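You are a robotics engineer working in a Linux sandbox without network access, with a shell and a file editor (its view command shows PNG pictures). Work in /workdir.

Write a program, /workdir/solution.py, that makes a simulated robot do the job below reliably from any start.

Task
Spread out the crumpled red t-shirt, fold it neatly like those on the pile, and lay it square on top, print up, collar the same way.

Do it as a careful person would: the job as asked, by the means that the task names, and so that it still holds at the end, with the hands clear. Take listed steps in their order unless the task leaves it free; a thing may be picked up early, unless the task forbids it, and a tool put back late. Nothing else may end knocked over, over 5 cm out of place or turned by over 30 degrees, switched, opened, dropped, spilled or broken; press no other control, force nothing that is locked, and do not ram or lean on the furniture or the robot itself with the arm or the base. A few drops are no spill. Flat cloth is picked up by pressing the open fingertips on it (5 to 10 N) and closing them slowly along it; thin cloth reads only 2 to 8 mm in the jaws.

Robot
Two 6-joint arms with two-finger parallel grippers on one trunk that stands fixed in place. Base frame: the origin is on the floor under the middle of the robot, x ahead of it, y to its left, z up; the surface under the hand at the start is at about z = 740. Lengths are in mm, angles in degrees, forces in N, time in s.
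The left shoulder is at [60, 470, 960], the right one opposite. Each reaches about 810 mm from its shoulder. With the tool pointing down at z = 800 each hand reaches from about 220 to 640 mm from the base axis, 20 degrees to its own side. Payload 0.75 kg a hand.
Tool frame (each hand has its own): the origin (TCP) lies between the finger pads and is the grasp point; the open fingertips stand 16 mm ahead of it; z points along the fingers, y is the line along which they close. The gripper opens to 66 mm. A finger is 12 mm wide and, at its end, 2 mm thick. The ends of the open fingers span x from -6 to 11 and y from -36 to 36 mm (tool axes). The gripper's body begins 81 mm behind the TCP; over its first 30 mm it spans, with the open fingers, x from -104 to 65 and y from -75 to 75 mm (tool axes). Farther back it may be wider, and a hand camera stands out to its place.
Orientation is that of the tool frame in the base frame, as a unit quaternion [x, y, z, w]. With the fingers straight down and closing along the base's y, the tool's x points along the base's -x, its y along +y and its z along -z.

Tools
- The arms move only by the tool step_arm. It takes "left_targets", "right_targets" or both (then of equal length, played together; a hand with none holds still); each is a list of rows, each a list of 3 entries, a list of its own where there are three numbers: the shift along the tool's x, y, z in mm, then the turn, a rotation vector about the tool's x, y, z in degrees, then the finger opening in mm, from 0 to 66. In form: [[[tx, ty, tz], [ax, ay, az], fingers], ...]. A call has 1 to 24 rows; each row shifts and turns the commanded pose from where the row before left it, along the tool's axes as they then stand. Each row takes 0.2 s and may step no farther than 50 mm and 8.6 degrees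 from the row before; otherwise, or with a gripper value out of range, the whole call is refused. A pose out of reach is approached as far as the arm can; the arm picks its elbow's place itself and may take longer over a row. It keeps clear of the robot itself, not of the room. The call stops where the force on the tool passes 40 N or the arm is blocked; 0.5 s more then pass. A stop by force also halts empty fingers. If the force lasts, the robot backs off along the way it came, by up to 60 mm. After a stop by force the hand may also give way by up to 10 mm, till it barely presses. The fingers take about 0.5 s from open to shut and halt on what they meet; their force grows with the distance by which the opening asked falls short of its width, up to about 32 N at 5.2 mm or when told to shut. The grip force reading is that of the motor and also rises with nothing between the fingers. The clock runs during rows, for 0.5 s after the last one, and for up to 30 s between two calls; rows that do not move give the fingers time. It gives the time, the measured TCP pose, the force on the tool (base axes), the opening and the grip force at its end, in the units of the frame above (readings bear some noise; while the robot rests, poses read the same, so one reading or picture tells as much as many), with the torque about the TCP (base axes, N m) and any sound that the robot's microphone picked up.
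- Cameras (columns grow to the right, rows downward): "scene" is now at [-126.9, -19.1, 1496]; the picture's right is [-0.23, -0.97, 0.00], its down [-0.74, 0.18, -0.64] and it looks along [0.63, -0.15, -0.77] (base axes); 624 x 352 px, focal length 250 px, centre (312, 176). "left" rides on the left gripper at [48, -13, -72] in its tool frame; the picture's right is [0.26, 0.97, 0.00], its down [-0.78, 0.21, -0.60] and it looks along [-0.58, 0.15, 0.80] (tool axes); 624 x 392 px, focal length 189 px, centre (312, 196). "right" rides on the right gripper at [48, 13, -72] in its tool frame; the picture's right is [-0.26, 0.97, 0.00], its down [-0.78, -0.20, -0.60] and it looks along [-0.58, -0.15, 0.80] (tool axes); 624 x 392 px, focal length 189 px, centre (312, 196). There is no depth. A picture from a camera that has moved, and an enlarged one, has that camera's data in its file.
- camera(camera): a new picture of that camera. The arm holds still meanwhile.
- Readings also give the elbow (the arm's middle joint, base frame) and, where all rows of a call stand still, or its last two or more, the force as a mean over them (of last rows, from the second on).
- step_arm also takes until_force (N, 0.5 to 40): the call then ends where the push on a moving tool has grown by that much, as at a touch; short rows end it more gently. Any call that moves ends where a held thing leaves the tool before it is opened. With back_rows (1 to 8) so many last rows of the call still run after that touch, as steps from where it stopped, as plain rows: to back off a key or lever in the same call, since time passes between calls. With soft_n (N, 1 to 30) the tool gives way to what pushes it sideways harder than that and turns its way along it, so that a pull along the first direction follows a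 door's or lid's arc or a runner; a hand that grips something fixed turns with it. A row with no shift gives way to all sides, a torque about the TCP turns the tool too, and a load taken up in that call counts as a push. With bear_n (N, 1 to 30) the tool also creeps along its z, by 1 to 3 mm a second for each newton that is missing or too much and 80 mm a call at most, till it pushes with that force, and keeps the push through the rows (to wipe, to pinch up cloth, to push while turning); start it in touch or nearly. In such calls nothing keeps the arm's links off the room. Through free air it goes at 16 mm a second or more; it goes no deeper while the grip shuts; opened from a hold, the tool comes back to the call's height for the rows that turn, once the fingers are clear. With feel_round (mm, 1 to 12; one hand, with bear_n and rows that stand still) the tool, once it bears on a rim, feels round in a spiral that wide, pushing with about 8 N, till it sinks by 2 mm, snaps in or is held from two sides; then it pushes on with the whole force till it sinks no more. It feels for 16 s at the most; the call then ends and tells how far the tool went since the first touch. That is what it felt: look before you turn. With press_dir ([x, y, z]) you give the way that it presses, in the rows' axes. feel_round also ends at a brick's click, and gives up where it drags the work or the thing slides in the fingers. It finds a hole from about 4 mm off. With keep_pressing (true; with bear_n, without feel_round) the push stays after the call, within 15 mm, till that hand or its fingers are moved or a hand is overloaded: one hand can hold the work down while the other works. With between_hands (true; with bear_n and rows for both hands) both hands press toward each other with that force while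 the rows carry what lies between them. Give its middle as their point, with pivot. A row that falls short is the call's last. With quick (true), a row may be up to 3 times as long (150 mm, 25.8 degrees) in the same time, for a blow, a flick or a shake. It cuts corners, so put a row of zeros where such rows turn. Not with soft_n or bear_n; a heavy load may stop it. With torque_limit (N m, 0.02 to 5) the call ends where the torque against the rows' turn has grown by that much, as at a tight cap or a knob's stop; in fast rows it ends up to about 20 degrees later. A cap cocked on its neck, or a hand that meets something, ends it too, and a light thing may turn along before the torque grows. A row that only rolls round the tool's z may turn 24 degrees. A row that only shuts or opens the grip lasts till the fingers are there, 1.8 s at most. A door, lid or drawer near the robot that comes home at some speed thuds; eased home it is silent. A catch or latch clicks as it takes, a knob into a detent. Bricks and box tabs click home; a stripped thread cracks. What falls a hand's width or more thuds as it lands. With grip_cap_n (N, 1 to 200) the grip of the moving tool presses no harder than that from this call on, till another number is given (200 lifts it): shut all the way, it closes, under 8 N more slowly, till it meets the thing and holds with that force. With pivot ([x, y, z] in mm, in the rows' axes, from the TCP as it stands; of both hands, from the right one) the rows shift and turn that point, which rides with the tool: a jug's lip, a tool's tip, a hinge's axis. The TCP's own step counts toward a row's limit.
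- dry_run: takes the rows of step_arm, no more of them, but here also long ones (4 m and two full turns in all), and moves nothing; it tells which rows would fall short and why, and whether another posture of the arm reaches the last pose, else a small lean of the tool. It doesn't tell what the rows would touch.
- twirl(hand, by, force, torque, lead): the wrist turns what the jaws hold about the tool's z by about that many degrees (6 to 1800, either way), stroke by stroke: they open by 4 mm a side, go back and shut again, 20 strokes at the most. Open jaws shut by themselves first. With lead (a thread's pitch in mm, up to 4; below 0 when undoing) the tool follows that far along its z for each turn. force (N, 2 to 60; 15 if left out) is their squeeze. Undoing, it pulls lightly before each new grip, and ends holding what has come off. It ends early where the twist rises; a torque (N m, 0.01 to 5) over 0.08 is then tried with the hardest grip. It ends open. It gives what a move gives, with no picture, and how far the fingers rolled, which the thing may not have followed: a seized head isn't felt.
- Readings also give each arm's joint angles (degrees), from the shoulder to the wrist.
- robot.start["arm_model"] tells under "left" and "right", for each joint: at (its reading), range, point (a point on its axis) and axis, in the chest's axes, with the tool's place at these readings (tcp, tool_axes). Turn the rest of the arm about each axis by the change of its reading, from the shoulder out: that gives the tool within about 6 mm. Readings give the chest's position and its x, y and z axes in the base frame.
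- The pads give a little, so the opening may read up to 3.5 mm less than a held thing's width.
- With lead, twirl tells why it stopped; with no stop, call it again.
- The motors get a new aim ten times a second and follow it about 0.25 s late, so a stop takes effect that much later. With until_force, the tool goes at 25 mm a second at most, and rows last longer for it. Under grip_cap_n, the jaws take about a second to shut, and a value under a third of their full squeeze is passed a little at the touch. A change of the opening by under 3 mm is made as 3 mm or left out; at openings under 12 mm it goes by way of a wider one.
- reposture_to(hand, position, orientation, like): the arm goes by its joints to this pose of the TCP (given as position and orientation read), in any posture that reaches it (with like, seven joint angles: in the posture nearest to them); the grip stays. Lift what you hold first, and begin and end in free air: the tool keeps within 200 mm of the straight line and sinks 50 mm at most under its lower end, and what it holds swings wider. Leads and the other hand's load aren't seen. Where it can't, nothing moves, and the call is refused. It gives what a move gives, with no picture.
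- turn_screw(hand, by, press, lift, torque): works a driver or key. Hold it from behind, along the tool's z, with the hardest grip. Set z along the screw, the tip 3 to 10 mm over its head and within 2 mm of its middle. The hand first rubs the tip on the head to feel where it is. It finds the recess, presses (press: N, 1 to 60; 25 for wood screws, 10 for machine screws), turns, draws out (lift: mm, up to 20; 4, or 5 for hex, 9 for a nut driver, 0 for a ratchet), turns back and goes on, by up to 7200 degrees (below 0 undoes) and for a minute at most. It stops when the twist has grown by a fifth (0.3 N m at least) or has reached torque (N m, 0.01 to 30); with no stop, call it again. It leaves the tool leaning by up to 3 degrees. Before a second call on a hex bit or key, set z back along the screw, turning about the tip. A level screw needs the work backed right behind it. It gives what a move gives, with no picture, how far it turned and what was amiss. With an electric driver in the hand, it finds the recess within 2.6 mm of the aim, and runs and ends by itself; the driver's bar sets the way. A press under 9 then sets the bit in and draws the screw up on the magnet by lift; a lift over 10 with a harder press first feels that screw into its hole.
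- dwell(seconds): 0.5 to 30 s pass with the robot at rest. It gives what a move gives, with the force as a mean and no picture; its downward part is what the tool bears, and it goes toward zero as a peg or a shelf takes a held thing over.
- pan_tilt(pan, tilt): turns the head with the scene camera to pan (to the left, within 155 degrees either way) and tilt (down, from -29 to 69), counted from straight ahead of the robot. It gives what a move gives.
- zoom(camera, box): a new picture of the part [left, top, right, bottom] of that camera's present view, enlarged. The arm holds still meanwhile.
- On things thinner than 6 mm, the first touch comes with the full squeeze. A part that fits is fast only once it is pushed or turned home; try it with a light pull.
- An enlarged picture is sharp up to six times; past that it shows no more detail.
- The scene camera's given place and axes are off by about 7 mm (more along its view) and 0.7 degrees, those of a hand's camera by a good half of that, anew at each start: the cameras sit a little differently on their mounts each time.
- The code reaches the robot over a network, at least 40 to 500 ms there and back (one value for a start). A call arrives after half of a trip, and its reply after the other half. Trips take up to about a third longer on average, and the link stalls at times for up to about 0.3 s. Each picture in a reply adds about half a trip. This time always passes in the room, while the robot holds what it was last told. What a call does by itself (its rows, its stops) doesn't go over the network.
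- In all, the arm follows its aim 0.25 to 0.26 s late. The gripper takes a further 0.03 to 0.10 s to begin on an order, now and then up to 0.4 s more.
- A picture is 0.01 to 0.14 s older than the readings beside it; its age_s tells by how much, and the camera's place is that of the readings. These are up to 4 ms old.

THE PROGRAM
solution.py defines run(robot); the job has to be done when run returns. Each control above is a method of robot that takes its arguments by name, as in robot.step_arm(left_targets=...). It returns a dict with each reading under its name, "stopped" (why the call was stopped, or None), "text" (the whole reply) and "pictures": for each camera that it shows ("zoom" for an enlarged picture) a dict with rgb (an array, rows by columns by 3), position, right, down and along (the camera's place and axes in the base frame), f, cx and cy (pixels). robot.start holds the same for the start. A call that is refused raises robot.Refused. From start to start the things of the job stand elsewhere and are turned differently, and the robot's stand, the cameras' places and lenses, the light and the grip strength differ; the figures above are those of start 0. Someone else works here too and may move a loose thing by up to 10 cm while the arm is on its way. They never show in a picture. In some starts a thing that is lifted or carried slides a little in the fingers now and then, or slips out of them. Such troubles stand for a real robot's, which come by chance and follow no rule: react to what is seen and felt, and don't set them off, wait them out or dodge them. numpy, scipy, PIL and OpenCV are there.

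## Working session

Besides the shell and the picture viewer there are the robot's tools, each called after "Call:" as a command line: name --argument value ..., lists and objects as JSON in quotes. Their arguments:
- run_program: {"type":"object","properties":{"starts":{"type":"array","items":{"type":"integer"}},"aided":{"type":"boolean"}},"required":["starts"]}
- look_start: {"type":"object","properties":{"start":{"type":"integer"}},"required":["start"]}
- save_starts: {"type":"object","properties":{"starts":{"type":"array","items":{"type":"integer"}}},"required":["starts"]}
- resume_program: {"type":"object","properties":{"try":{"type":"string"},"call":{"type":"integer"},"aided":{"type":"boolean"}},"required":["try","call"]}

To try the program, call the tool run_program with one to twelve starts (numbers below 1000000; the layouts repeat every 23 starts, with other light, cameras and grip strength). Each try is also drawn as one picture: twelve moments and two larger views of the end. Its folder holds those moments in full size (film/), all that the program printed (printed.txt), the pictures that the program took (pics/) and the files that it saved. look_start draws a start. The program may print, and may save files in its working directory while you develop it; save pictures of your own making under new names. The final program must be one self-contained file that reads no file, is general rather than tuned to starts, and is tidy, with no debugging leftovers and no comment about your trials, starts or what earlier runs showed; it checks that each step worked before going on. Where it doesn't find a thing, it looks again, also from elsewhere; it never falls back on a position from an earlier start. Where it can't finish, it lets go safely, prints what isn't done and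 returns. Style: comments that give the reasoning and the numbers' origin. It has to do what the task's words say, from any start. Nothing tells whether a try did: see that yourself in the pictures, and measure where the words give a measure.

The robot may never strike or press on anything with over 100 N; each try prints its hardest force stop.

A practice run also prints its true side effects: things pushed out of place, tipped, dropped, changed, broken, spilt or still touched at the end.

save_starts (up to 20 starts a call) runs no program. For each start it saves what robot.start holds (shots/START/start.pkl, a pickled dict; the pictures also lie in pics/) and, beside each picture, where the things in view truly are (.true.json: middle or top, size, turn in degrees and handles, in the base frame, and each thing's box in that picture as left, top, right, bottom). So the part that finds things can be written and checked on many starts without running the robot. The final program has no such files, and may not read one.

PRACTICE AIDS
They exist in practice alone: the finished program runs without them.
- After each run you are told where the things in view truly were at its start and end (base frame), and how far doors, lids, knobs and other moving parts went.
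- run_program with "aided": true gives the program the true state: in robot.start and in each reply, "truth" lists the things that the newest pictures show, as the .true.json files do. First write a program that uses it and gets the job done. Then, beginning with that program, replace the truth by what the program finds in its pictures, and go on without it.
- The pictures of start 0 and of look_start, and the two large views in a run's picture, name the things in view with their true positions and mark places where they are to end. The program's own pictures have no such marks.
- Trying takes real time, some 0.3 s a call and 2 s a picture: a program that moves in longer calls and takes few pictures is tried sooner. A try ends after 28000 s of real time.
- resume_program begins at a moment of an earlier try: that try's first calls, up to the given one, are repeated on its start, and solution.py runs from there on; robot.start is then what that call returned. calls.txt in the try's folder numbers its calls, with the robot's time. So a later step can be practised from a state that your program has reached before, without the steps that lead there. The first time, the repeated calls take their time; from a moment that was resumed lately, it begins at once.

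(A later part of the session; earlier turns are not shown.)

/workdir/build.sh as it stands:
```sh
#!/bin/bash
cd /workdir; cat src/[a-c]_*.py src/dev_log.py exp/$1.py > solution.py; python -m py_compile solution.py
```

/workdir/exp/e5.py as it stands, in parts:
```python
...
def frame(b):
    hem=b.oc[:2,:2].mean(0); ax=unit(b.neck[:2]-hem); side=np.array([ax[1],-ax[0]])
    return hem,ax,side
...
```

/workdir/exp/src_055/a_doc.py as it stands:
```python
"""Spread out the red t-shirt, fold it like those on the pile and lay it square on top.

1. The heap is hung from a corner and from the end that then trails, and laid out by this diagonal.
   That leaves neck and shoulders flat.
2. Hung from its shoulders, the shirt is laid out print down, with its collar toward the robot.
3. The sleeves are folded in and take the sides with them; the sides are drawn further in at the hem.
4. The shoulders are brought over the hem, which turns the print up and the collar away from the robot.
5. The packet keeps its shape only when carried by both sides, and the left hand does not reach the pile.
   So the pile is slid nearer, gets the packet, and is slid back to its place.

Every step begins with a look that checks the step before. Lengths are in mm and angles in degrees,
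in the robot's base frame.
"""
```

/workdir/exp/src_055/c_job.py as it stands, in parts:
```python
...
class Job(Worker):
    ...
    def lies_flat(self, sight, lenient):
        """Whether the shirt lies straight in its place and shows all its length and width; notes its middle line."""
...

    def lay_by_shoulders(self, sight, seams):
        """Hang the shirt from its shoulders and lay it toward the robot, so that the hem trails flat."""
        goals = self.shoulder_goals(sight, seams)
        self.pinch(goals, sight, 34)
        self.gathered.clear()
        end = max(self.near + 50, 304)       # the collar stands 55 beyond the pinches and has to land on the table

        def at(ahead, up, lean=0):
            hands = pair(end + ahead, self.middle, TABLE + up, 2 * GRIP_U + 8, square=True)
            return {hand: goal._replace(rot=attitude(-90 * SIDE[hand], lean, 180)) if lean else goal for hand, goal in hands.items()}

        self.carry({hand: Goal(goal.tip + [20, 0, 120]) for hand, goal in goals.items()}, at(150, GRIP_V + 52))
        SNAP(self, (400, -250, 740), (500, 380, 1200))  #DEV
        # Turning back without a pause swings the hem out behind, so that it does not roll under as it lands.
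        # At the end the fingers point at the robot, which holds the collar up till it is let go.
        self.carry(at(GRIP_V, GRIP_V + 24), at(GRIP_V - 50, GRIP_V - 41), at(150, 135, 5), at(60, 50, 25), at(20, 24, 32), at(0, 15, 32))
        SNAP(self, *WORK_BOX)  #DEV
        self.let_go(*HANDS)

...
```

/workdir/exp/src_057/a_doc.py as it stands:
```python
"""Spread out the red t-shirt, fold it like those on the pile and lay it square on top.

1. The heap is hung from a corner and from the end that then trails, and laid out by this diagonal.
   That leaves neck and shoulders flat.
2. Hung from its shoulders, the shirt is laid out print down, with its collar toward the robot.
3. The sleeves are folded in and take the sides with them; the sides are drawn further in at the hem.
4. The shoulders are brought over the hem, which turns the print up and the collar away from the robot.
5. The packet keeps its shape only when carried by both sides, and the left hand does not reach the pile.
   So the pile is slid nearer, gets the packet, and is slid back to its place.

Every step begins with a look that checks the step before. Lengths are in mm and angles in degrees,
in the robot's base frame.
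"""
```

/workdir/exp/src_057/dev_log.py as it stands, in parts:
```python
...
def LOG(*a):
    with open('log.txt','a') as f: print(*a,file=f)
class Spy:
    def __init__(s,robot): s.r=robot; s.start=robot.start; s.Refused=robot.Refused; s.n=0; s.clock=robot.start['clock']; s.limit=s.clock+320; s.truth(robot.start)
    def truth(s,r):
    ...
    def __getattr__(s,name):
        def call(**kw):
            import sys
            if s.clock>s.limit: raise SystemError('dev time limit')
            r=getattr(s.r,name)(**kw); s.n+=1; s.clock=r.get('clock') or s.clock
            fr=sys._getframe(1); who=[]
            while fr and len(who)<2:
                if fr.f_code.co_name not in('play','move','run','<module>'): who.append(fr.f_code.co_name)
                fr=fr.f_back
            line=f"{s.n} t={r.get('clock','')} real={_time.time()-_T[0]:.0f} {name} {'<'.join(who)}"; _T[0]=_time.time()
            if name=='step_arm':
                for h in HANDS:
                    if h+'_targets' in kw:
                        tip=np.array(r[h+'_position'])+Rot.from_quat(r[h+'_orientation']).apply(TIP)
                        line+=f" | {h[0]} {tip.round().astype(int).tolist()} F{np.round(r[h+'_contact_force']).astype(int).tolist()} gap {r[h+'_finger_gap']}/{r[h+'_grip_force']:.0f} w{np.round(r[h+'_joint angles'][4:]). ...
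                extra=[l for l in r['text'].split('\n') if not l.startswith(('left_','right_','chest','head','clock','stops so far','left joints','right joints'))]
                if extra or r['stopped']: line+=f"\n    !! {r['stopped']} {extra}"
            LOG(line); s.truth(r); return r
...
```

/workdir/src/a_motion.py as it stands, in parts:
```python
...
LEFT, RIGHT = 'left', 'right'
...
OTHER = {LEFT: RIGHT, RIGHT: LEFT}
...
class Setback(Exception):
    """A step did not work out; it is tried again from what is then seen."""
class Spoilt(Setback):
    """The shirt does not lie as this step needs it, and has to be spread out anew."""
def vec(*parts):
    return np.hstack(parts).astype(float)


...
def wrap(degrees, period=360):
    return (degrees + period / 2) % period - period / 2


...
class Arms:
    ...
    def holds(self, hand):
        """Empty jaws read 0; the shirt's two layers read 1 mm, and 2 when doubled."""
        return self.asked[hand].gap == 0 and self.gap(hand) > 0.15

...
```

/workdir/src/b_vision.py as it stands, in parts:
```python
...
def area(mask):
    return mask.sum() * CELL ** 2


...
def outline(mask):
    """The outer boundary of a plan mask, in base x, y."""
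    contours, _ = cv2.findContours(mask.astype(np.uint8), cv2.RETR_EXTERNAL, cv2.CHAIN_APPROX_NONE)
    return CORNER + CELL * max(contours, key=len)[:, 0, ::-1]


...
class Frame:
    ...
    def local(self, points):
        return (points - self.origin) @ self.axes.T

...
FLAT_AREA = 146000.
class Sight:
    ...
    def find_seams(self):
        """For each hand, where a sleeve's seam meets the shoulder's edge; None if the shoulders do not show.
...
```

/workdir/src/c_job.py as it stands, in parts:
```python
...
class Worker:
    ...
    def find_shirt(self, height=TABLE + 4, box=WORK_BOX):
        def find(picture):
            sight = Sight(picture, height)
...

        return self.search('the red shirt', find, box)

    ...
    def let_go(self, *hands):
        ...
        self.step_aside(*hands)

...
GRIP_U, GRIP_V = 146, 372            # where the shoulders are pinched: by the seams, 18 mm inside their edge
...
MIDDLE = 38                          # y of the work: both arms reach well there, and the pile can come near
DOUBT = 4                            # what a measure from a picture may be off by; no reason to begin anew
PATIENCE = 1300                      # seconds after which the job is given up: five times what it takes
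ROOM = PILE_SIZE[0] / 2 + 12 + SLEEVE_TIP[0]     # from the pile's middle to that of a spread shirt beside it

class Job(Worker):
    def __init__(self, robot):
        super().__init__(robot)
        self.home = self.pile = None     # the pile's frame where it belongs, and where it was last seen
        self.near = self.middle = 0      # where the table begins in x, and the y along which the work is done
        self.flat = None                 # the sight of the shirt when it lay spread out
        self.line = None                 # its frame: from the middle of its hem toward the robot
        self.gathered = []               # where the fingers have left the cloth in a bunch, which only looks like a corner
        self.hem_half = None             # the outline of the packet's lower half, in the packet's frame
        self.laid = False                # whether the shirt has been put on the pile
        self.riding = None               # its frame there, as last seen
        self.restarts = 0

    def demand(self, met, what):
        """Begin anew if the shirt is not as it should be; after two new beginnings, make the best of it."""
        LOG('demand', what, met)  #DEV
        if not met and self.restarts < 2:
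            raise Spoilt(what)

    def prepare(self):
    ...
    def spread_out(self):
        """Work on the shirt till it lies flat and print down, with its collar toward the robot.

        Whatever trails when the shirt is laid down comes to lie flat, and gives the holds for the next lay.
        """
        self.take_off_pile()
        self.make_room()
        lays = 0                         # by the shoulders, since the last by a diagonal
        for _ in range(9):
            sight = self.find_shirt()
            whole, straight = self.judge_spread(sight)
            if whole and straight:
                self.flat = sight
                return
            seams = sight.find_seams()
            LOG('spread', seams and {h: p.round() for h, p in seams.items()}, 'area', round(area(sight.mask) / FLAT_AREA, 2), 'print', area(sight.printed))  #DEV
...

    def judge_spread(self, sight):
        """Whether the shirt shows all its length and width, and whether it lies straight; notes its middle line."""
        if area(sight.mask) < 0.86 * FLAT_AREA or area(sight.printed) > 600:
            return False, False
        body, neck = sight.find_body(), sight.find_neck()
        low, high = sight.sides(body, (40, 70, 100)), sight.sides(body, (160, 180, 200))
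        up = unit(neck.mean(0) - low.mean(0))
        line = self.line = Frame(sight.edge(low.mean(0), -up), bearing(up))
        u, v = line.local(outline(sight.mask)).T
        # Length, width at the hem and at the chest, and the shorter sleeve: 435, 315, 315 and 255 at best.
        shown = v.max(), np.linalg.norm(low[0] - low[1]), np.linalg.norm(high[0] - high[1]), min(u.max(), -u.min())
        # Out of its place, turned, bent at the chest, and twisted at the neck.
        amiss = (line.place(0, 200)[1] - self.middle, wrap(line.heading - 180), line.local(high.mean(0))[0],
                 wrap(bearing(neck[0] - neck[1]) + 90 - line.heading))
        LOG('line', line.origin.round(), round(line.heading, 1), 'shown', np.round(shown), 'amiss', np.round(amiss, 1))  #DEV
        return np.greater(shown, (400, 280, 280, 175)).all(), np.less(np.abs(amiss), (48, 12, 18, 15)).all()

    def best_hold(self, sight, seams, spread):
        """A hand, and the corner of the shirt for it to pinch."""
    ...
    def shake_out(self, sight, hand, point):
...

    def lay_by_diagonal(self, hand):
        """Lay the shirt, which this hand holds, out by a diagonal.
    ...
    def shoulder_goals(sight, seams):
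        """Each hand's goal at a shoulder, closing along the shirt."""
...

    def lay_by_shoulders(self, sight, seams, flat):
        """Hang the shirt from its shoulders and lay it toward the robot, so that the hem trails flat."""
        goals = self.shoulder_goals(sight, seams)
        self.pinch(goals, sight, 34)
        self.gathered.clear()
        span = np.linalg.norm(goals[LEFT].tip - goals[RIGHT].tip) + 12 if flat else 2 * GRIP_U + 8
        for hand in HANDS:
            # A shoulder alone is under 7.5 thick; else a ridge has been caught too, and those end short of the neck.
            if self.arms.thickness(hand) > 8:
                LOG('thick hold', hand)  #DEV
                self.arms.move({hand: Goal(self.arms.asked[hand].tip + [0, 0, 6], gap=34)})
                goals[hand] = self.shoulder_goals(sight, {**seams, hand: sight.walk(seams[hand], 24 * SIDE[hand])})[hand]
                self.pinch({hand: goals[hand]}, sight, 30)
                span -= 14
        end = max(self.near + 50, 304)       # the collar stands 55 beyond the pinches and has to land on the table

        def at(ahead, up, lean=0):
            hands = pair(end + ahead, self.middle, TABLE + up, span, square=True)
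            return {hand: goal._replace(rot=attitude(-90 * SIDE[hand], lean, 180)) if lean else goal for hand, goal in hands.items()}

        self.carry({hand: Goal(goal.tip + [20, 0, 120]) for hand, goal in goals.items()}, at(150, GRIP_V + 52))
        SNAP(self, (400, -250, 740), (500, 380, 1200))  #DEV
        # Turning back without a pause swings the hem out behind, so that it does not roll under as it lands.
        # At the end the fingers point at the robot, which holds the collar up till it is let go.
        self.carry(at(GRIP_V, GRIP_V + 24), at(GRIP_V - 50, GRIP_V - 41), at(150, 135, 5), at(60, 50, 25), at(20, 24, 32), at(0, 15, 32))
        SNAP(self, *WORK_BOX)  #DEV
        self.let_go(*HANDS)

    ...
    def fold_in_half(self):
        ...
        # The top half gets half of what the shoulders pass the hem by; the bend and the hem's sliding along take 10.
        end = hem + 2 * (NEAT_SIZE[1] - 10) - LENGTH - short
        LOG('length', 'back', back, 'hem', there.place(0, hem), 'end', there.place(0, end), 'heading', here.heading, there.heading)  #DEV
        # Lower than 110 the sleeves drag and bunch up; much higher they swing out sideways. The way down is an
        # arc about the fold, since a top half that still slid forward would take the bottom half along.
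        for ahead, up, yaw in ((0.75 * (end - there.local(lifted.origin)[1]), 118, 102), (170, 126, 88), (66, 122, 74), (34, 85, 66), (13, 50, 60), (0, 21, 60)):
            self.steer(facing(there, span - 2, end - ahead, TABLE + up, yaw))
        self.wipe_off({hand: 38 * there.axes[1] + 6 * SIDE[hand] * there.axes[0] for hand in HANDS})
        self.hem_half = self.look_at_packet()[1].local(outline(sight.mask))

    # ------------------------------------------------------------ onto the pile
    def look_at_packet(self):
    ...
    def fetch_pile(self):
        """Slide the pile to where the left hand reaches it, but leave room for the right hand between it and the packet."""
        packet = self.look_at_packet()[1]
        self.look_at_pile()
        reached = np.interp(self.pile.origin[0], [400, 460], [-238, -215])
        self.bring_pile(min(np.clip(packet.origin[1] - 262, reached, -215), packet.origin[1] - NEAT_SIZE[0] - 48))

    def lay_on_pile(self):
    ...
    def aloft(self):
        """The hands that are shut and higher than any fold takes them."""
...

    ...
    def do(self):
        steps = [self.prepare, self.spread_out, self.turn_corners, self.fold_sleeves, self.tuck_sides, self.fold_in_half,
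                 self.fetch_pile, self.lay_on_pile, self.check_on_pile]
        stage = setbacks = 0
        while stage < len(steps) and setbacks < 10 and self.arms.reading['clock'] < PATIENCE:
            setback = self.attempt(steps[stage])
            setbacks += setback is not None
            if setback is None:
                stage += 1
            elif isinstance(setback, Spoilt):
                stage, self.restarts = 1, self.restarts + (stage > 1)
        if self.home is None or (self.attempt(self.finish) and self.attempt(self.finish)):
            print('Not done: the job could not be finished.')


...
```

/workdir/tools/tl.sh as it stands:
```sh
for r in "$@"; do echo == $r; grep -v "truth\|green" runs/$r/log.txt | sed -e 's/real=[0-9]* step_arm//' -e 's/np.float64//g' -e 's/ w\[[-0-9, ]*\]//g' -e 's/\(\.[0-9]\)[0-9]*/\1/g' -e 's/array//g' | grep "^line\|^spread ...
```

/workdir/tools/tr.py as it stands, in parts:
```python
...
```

View /workdir/view/a.png

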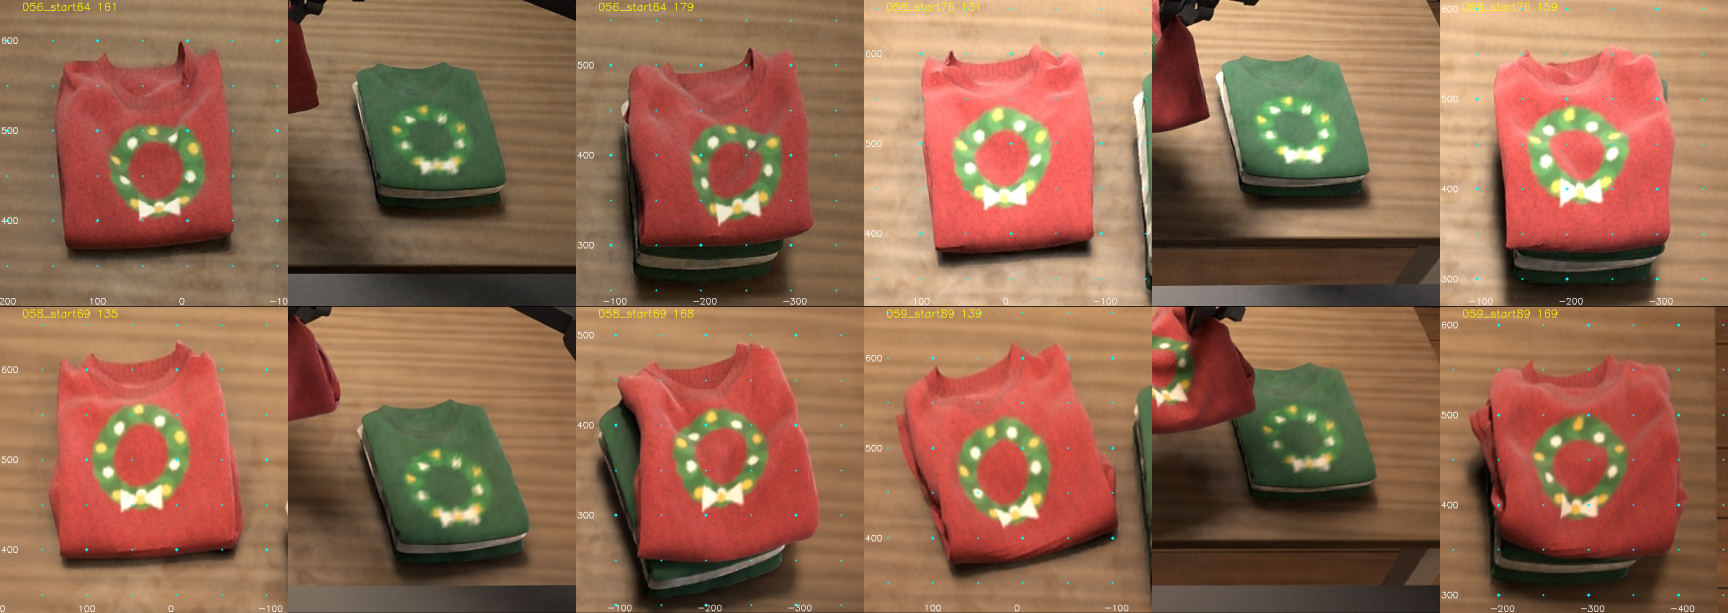

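```bash
cd /workdir; cp -r src exp/src_059; python - <<'E'
import re
p='src/c_job.py'; s=open(p).read()
def rep(a,b):
    global s
    assert s.count(a)==1,(s.count(a),a)
    s=s.replace(a,b)
rep("""DOUBT = 4                            # what a measure from a picture may be off by; no reason to begin anew
PATIENCE = 1300                      # seconds after which the job is given up: five times what it takes
""","""DOUBT = 2                            # a pixel of a plan view: so small an excess is no reason to begin anew
PATIENCE = 1400                      # seconds after which the job is given up; one go at it takes 230 to 400
""")
rep("""        self.restarts = 0

    def demand(self, met, what):
        \"\"\"Begin anew if the shirt is not as it should be; after two new beginnings, make the best of it.\"\"\"
        LOG('demand', what, met)  #DEV
        if not met and self.restarts < 2:
            raise Spoilt(what)
""","""
    def time_left(self):
        return PATIENCE - self.arms.reading['clock']

    def demand(self, met, what):
        \"\"\"Begin anew if the shirt is not as it should be; with no time for another go, make the best of it.\"\"\"
        LOG('demand', what, met)  #DEV
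        if not met and self.time_left() > 400:
            raise Spoilt(what)
""")
a=s.index("        lays = 0                         # by the shoulders"); b=s.index("    def judge_spread")
s=s[:a]+'''        refused = 0                      # lays by the shoulders that were not good enough
        by_shoulders = False
        while self.time_left() > 0:
            sight = self.find_shirt()
            if self.lies_flat(sight, min(refused / 4, 1) if self.time_left() > 300 else 1):
                self.flat = sight
                return
            refused += by_shoulders
            seams = sight.find_seams()
            LOG('spread', seams and {h: p.round() for h, p in seams.items()}, 'area', round(area(sight.mask) / FLAT_AREA, 2), 'print', area(sight.printed))  #DEV
            # Pinched by its shoulders twice running, the shirt keeps its ridges and rolls under at the neck.
            spread = by_shoulders or area(sight.mask) > 0.8 * FLAT_AREA
            by_shoulders = bool(seams and not spread and area(sight.printed) < 600
                                and all(self.shoulder_goals(sight, seams).values()))
            try:
                if by_shoulders:
                    self.lay_by_shoulders(sight, seams)
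                else:
                    self.shake_out(sight, *self.best_hold(sight, seams, spread))
            except Setback:
                # If one hand still has the shirt in the air, that hold is as good a beginning as any.
                holding = [hand for hand in self.aloft() if self.arms.holds(hand)]
                if len(holding) != 1:
                    raise
                LOG('SETBACK in spread, going on with', holding)  #DEV
                by_shoulders = False
                self.let_go(OTHER[holding[0]])
                self.lay_by_diagonal(holding[0])
        raise Setback('the shirt does not come to lie flat')

'''+s[b:]
rep('''    def judge_spread(self, sight):
        """Whether the shirt shows all its length and width, and whether it lies straight; notes its middle line."""
        if area(sight.mask) < 0.86 * FLAT_AREA or area(sight.printed) > 600:
            return False, False
''','''    def lies_flat(self, sight, leniency):
        """Whether the shirt lies straight and shows all its length and width; notes its middle line.

        At a leniency of 0 there is no room for a ridge, which would skew the folds; at 1 it can just be folded.
        """
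        if area(sight.mask) < 0.86 * FLAT_AREA or area(sight.printed) > 600:
            return False
''')
rep("""        return np.greater(shown, (400, 280, 280, 175)).all(), np.less(np.abs(amiss), (48, 12, 18, 15)).all()
""","""        least = vec(408, 302, 302, 208) - leniency * vec(10, 20, 20, 30)
        most = vec(42, 6.5, 5.5, 12) + leniency * vec(8, 5, 8, 4)
        return (shown > least).all() and (np.abs(amiss) < most).all()
""")
rep("def lay_by_shoulders(self, sight, seams, flat):","def lay_by_shoulders(self, sight, seams):")
rep("        span = np.linalg.norm(goals[LEFT].tip - goals[RIGHT].tip) + 12 if flat else 2 * GRIP_U + 8\n","        span = 2 * GRIP_U + 8\n")
rep("""        self.hem_half = self.look_at_packet()[1].local(outline(sight.mask))
""","""        packet = self.look_at_packet()[1]
        self.hem_half = packet.local(outline(sight.mask))
        # The corners of the hem come out from under a top half that lies askew.
        self.demand(abs(wrap(packet.heading - there.heading)) < 10, 'the halves do not lie square on each other')
""")
rep("""        while stage < len(steps) and setbacks < 10 and self.arms.reading['clock'] < PATIENCE:""","""        while stage < len(steps) and setbacks < 16 and self.time_left() > 0:""")
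rep("""                stage, self.restarts = 1, self.restarts + (stage > 1)
""","""                stage = 1
""")
open(p,'w').write(s)
p='src/a_doc.py'; s=open(p).read()
rep("""3. The sleeves are folded in and take the sides with them; the sides are drawn further in at the hem.
""","""3. The hem's corners are turned over; then the sleeves are folded in and take the sides with them.
""")
rep("""Every step begins with a look that checks the step before. Lengths are in mm and angles in degrees,
in the robot's base frame.""","""Every step begins with a look that checks the step before; a shirt that does not lie as it should is spread
out anew. Lengths are in mm and angles in degrees, in the robot's base frame.""")
open(p,'w').write(s)
p='src/dev_log.py'; s=open(p).read()
rep("if s.clock>s.limit: raise","if s.clock>s.limit or _time.time()>s.until: raise")
rep("s.limit=s.clock+320;","s.limit=s.clock+320; s.until=_time.time()+1e6;")
open(p,'w').write(s)
E
cat > exp/wall.py <<'E'
def run(robot):
    robot=Spy(robot); robot.limit+=2000; robot.until=_time.time()+52*60; j=Job(robot)
    try: j.do()
    except SystemError as e: print(e)
E
./build.sh wall; cat tools/kin.py | head -60; cd /tmp; rm -f log.txt; timeout 200 python /workdir/tools/kin.py 2>&1 | tail -15
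```

```text
import sys; sys.argv=['x','0']; sys.path.insert(0,'/workdir/tools')
exec(open('/workdir/tools/fake.py').read().replace("solution.run(Fake(int(sys.argv[1])))",""))
S=solution; from lib import load; import glob
def P(a): return load(glob.glob('/workdir/runs/'+a.replace(':','*/pics/')+'*.png')[0])
class F(Fake):
    def zoom(s,**k):
        who=[]; fr=sys._getframe(1)
        while fr: who.append(fr.f_code.co_name); fr=fr.f_back
        return {'pictures':{'zoom':s.pile if 'look_at_pile' in who or who[3]=='lay_on_pile' or who[2]=='lay_on_pile' else s.pic}}
    def step_arm(s,**k):
        r=Fake.step_arm(s,**k)
        for h in S.HANDS: r[h+'_contact_force']=[0,0,10 if r[h+'_position'][2]<775 else 0]; r[h+'_grip_force']=30*(r[h+'_finger_gap']<3)
        return r
f=F(0); f.pic=P('038_start4:046'); f.pile=P('031:112'); j=S.Job(S.Spy(f)); j.near=236; j.middle=10; j.restarts=2; j.turn_head(); j.step_aside(); j.home=j.look_at_pile()
g=j.find_shirt(); m=g.find_seams(); print(m,j.judge_spread(g))
j.shake_out(g,"left",j.nearest_reached('left',g,np.array([400.,100]))); j.lay_by_shoulders(g,m,False); f.pic=P('053_start37:059'); j.flat=j.find_shirt(); j.judge_spread(j.flat); print(j.attempt(j.turn_corners)); f.pic=P('053_start37:076'); j.turn_corners(); j.fold_sleeves(); f.pic=P('052_start37:124'); j.tuck_sides(); f.pic=P('031:090'); j.look_at_packet=lambda o=j.look_at_packet:(setattr(f,"pic",P("031:113")),o())[1]; j.fold_in_half(); j.fetch_pile(); j.lay_on_pile()
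f.pic=f.pile=P('031:135'); j.finish(); j.take_off_pile()
print(open('log.txt').read())
Traceback (most recent call last):
  File "/workdir/tools/kin.py", line 15, in <module>
    g=j.find_shirt(); m=g.find_seams(); print(m,j.judge_spread(g))
                                                ^^^^^^^^^^^^^^
AttributeError: 'Job' object has no attribute 'judge_spread'
```

```bash
cd /workdir; sed -i 's/j.judge_spread(g)/j.lies_flat(g,0)/; s/j.judge_spread(j.flat)/print(j.lies_flat(j.flat,0))/; s/j.lay_by_shoulders(g,m,False)/j.lay_by_shoulders(g,m)/; s/j.restarts=2;/S.PATIENCE=300;/' tools/kin.py; cd /tmp; rm -f log.txt; timeout 200 python /workdir/tools/kin.py 2>&1 | cut -c1-150 | (head -5; echo ...; tail -5); cd /workdir
```

```text
{'left': array([374.57199759,  37.76847323]), 'right': array([ 542.61444958, -196.80683084])} False
True
turn_corners: the corners of the hem do not stay turned over
the corners of the hem do not stay turned over
The shirt lies folded on the pile.
...
162 t=247.8 real=0 step_arm set_down<take_off_pile | r [480, 40, 940] F[0, 0, 0] gap 2.3/30 w[0, 90, 52]
163 t=249.5 real=0 step_arm set_down<take_off_pile | r [346, 40, 780] F[0, 0, 0] gap 2.3/30 w[0, 90, 52]
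164 t=250.4 real=0 step_arm let_go<set_down | r [346, 40, 780] F[0, 0, 0] gap 30.0/0 w[0, 90, 52]
165 t=254.1 real=0 step_arm step_aside<let_go | r [300, -470, 980] F[0, 0, 0] gap 40.0/0 w[0, 90, 52]
```

Call:
run_program --starts '[94,100]'

```text
start 94: the program ran to its end; ended at 314 s after 190 calls; force stops 0; side effects: none; picture: runs/060_start94/film.png
truly, at the start (base frame, mm): small red t-shirt middle [389.0, 67.0, 753.0], its own corners (two of the hem, then the upper outer ends) [[416.0, 205.0, 757.0], [314.0, 52.0, 741.0], [561.0, 118.0, 744.0], [422.0, 32.0, 756.0]], the middle of its top edge [419.0, 43.0, 750.0], 34% lying open; folded green t-shirt middle [420.0, -281.0, 792.0], turned -90.0 degrees; folded cream t-shirt middle [428.0, -275.0, 771.0], turned -89.0 degrees; folded green t-shirt middle [420.0, -283.0, 750.0], turned -91.0 degrees
truly, at the end (base frame, mm): small red t-shirt middle [404.0, -292.0, 819.0], its own corners (two of the hem, then the upper outer ends) [[453.0, -287.0, 820.0], [401.0, -328.0, 819.0], [468.0, -307.0, 809.0], [418.0, -333.0, 821.0]], the middle of its top edge [504.0, -298.0, 804.0], 25% lying open; folded green t-shirt middle [415.0, -283.0, 792.0], turned -90.0 degrees; folded cream t-shirt middle [424.0, -282.0, 771.0], turned -90.0 degrees; folded green t-shirt middle [423.0, -282.0, 750.0], turned -90.0 degrees
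The shirt lies folded on the pile.

start 100: the program ran to its end; ended at 419 s after 249 calls; force stops 2, the hardest at 40 N; side effects: holiday tee is still touched; picture: runs/060_start100/film.png
truly, at the start (base frame, mm): small red t-shirt middle [452.0, 40.0, 753.0], its own corners (two of the hem, then the upper outer ends) [[478.0, 178.0, 757.0], [377.0, 23.0, 741.0], [623.0, 93.0, 744.0], [486.0, 5.0, 756.0]], the middle of its top edge [483.0, 16.0, 750.0], 34% lying open; folded green t-shirt middle [420.0, -331.0, 792.0], turned -90.0 degrees; folded cream t-shirt middle [428.0, -325.0, 771.0], turned -89.0 degrees; folded green t-shirt middle [420.0, -333.0, 750.0], turned -91.0 degrees
truly, at the end (base frame, mm): small red t-shirt middle [377.0, 135.0, 840.0], its own corners (two of the hem, then the upper outer ends) [[290.0, -1.0, 746.0], [333.0, 10.0, 755.0], [462.0, 204.0, 810.0], [359.0, 196.0, 819.0]], the middle of its top edge [399.0, 194.0, 973.0], 22% lying open; folded green t-shirt middle [413.0, -323.0, 750.0], turned -98.0 degrees; folded cream t-shirt middle [413.0, -341.0, 771.0], turned -95.0 degrees; folded green t-shirt middle [408.0, -337.0, 792.0], turned -96.0 degrees
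check_on_pile: the shirt does not lie square on the pile
spread_out: the fingers get no hold of the cloth
dev time limit
```

```bash
cd /workdir; for r in runs/060*; do echo == $r; grep -E '^(spread|line|strip|length|packet|trial|on pile|scooped|tail|SETBACK|   widths|pile at|    !!|thick|fold at|corners)' $r/log.txt | sed -E 's/np\.float64//g; s/array//g; s/([0-9]\.[0-9])[0-9]+/\1/g' | uniq | cut -c1-180 | awk '!(/^packet/ && p==1){print} {p=/^packet/}'; done
```

```text
== runs/060_start100
pile at [ 415. -337.] 2
spread None area 0.3 print 0.0
spread {'left': ([347.,  47.]), 'right': ([ 530., -164.])} area 0.6 print 0.0
line [677.  52.] -176.5 shown [443. 321. 321. 241.] amiss [ 2.1  3.5 -0.5 -3.7]
corners {'left': [[-147.0, 32.0], [-66.0, 42.0]], 'right': [[147.0, 32.0], [66.0, 62.0]]}
corners {}
fold at -216.9 97.0 96.0 shift [27. -6.] more 26.8
fold at -75.0 95.4 92.9 shift [ 5. -4.] more -5.0
   widths [(20, -85, 93), (75, -93, 100), (130, -91, 100), (185, -90, 83), (240, -87, 84), (295, -85, 86), (350, -82, 87), (405, -75, 89)]
strip [668.  44.] -176.5 length 432.0 top 90.0 all 101.0
   widths [(20, -86, 93), (75, -94, 99), (130, -91, 100), (185, -91, 83), (240, -87, 83), (295, -86, 86), (350, -83, 86), (405, -76, 89)]
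strip [668.  43.] -176.5 length 432.0 top 90.0 all 101.0
length back 57.4 hem [565.7  32.7] end [588.7  34.1] heading 3.5 3.5
packet [496.  30.] 1.0 [198. 218.] out 9.4 print 3004.0
pile at [ 415. -337.] 2
    !! stopped in row 19 (right hand): the force on the tool changed by as much as was asked; the commanded pose now lies on the row's line, as far along as the tool got ["stopped 
pile at [ 414. -229.] 2
packet [496.  30.] 1.0 [198. 218.] out 9.4 print 2996.0
tail 145.8 grip [532.9  31.0] tops [92.8 88.        ] outer [95.8 97.        ] begins {'left': (70.8), 'right': (-72.0)} ends {'left': (48.8), 'right': (-54.0)}
    !! stopped in row 4 (left hand): the force on the tool passed its limit at 40 N (the readings are from after the stop); the commanded pose is now the measured one ['stopped in 
scooped [(7.6, 9.4), (7.9, 9.4)]
pile at [ 414. -229.] 2
trial 0 [-3. -0.] 0.0 miss 4.0 at [([60., 39., 27.]), ([-60.,  35.,  19.])] grip 36.9
on pile [21.  2.] 6.0 [201. 219.] out 10.4 edges [32. -5.  3.  7.]
SETBACK check_on_pile the shirt does not lie square on the pile
pile at [ 417. -208.] 6
    !! stopped in row 10 (right hand): the force on the tool changed by as much as was asked; the commanded pose now lies on the row's line, as far along as the tool got ["stopped 
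pile at [ 403. -342.] -4
spread None area 0.1 print 0.0
    !! stopped in row 3 (left hand): the force on the tool passed its limit at 40 N (the readings are from after the stop); the commanded pose is now the measured one ['stopped in 
SETBACK spread_out the fingers get no hold of the cloth
pile at [ 403. -342.] -4
spread None area 0.1 print 0.0
spread None area 0.4 print 2896.0
== runs/060_start94
pile at [ 416. -287.] 2
pile at [ 415. -287.] 0
    !! stopped in row 14 (right hand): the force on the tool changed by as much as was asked; the commanded pose now lies on the row's line, as far along as the tool got ["stopped 
pile at [ 408. -323.] 0
spread None area 0.3 print 0.0
spread {'left': ([365.,  16.]), 'right': ([ 561., -166.])} area 0.6 print 0.0
line [678.  41.] -178.0 shown [438. 313. 304. 223.] amiss [-4.4  2.  -6.7 -1.9]
spread {'left': ([285., 168.]), 'right': ([ 292., -114.])} area 0.9 print 0.0
spread {'left': ([368.,  49.]), 'right': ([ 555., -137.])} area 0.5 print 0.0
line [677.  53.] -174.9 shown [433. 311. 311. 229.] amiss [-2.9  5.1 -6.3 -3.5]
corners {'left': [[-142.0, 32.0], [-66.0, 42.0]], 'right': [[146.0, 32.0], [66.0, 62.0]]}
corners {}
fold at -189.0 89.4 82.9 shift [  7. -15.] more 7.3
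fold at -86.3 94.5 81.0 shift [ -7. -21.] more 7.4
   widths [(20, -71, 68), (75, -76, 79), (130, -79, 80), (185, -84, 79), (240, -83, 78), (295, -86, 85), (350, -89, 89), (405, -86, 90)]
strip [679.  51.] -174.9 length 434.0 top 90.0 all 90.0
   widths [(20, -71, 68), (75, -76, 79), (130, -79, 80), (185, -84, 79), (240, -83, 78), (295, -86, 85), (350, -89, 89), (405, -86, 90)]
strip [679.  51.] -174.9 length 434.0 top 90.0 all 90.0
length back 70.3 hem [569.4  28.7] end [592.3  30.7 ] heading 5.1 5.1
packet [512.  21.] 3.1 [178. 224.] out 3.0 print 3340.0
pile at [ 408. -323.] 0
    !! stopped in row 19 (right hand): the force on the tool changed by as much as was asked; the commanded pose now lies on the row's line, as far along as the tool got ["stopped 
pile at [ 401. -232.] 4
packet [512.  21.] 3.1 [178. 224.] out 3.0 print 3344.0
tail 133.3 grip [533.4   21.7] tops [84.         89.6] outer [91. 90.] begins {'left': (66.0), 'right': (-65.0)} ends {'left': (42.0), 'right': (-42.0)}
scooped [(8.1, 21.1), (9.0, 23.4)]
pile at [ 402. -232.] 4
trial 0 [6. 3.] 12.0 miss 31.6 at [([41., 21., 28.]), ([-33.,  19.,  19.])] grip 21.5
trial 1 [6. 3.] 3.0 miss 11.9 at [([34., 27., 26.]), ([-38.,  13.,  20.])] grip 21.5
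on pile [-6.  2.] -5.5 [175. 217.] out 7.0 edges [ 1. 10.  2.  2.]
on pile [-6.  1.] -6.0 [175. 216.] out 7.5 edges [ 1. 10.  1.  2.]
    !! stopped in row 18 (right hand): the force on the tool changed by as much as was asked; the commanded pose now lies on the row's line, as far along as the tool got ["stopped 
pile at [ 410. -291.] 0
on pile [-6.  2.] -5.5 [175. 217.] out 7.9 edges [-2. 10.  2.  2.]
```

View /workdir/runs/060_start94/film.png

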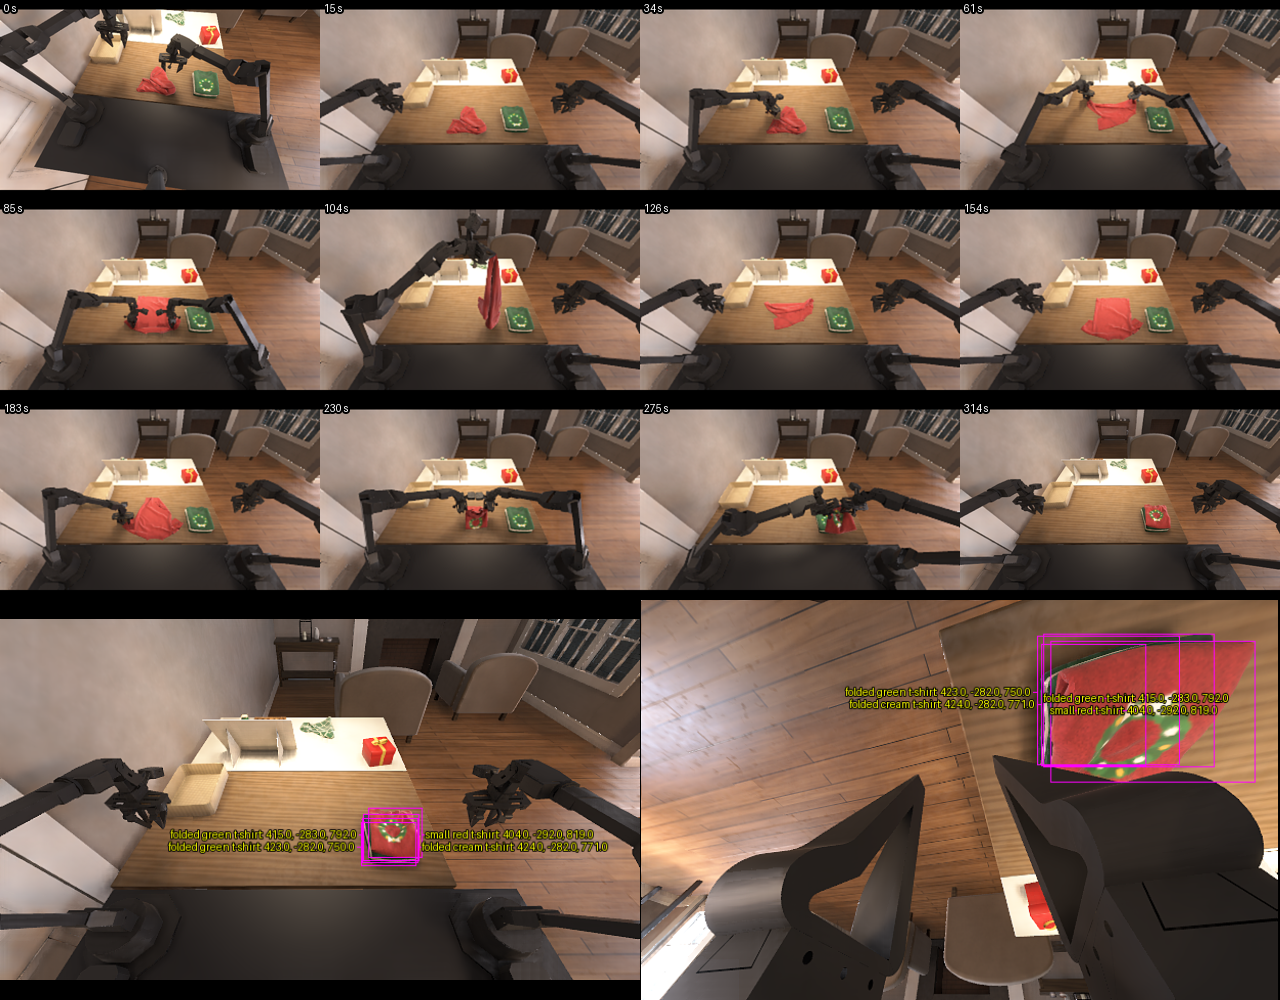

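```bash
cd /workdir; python tools/tr.py 060_start94 060_start100
```

```text
(no output)
```

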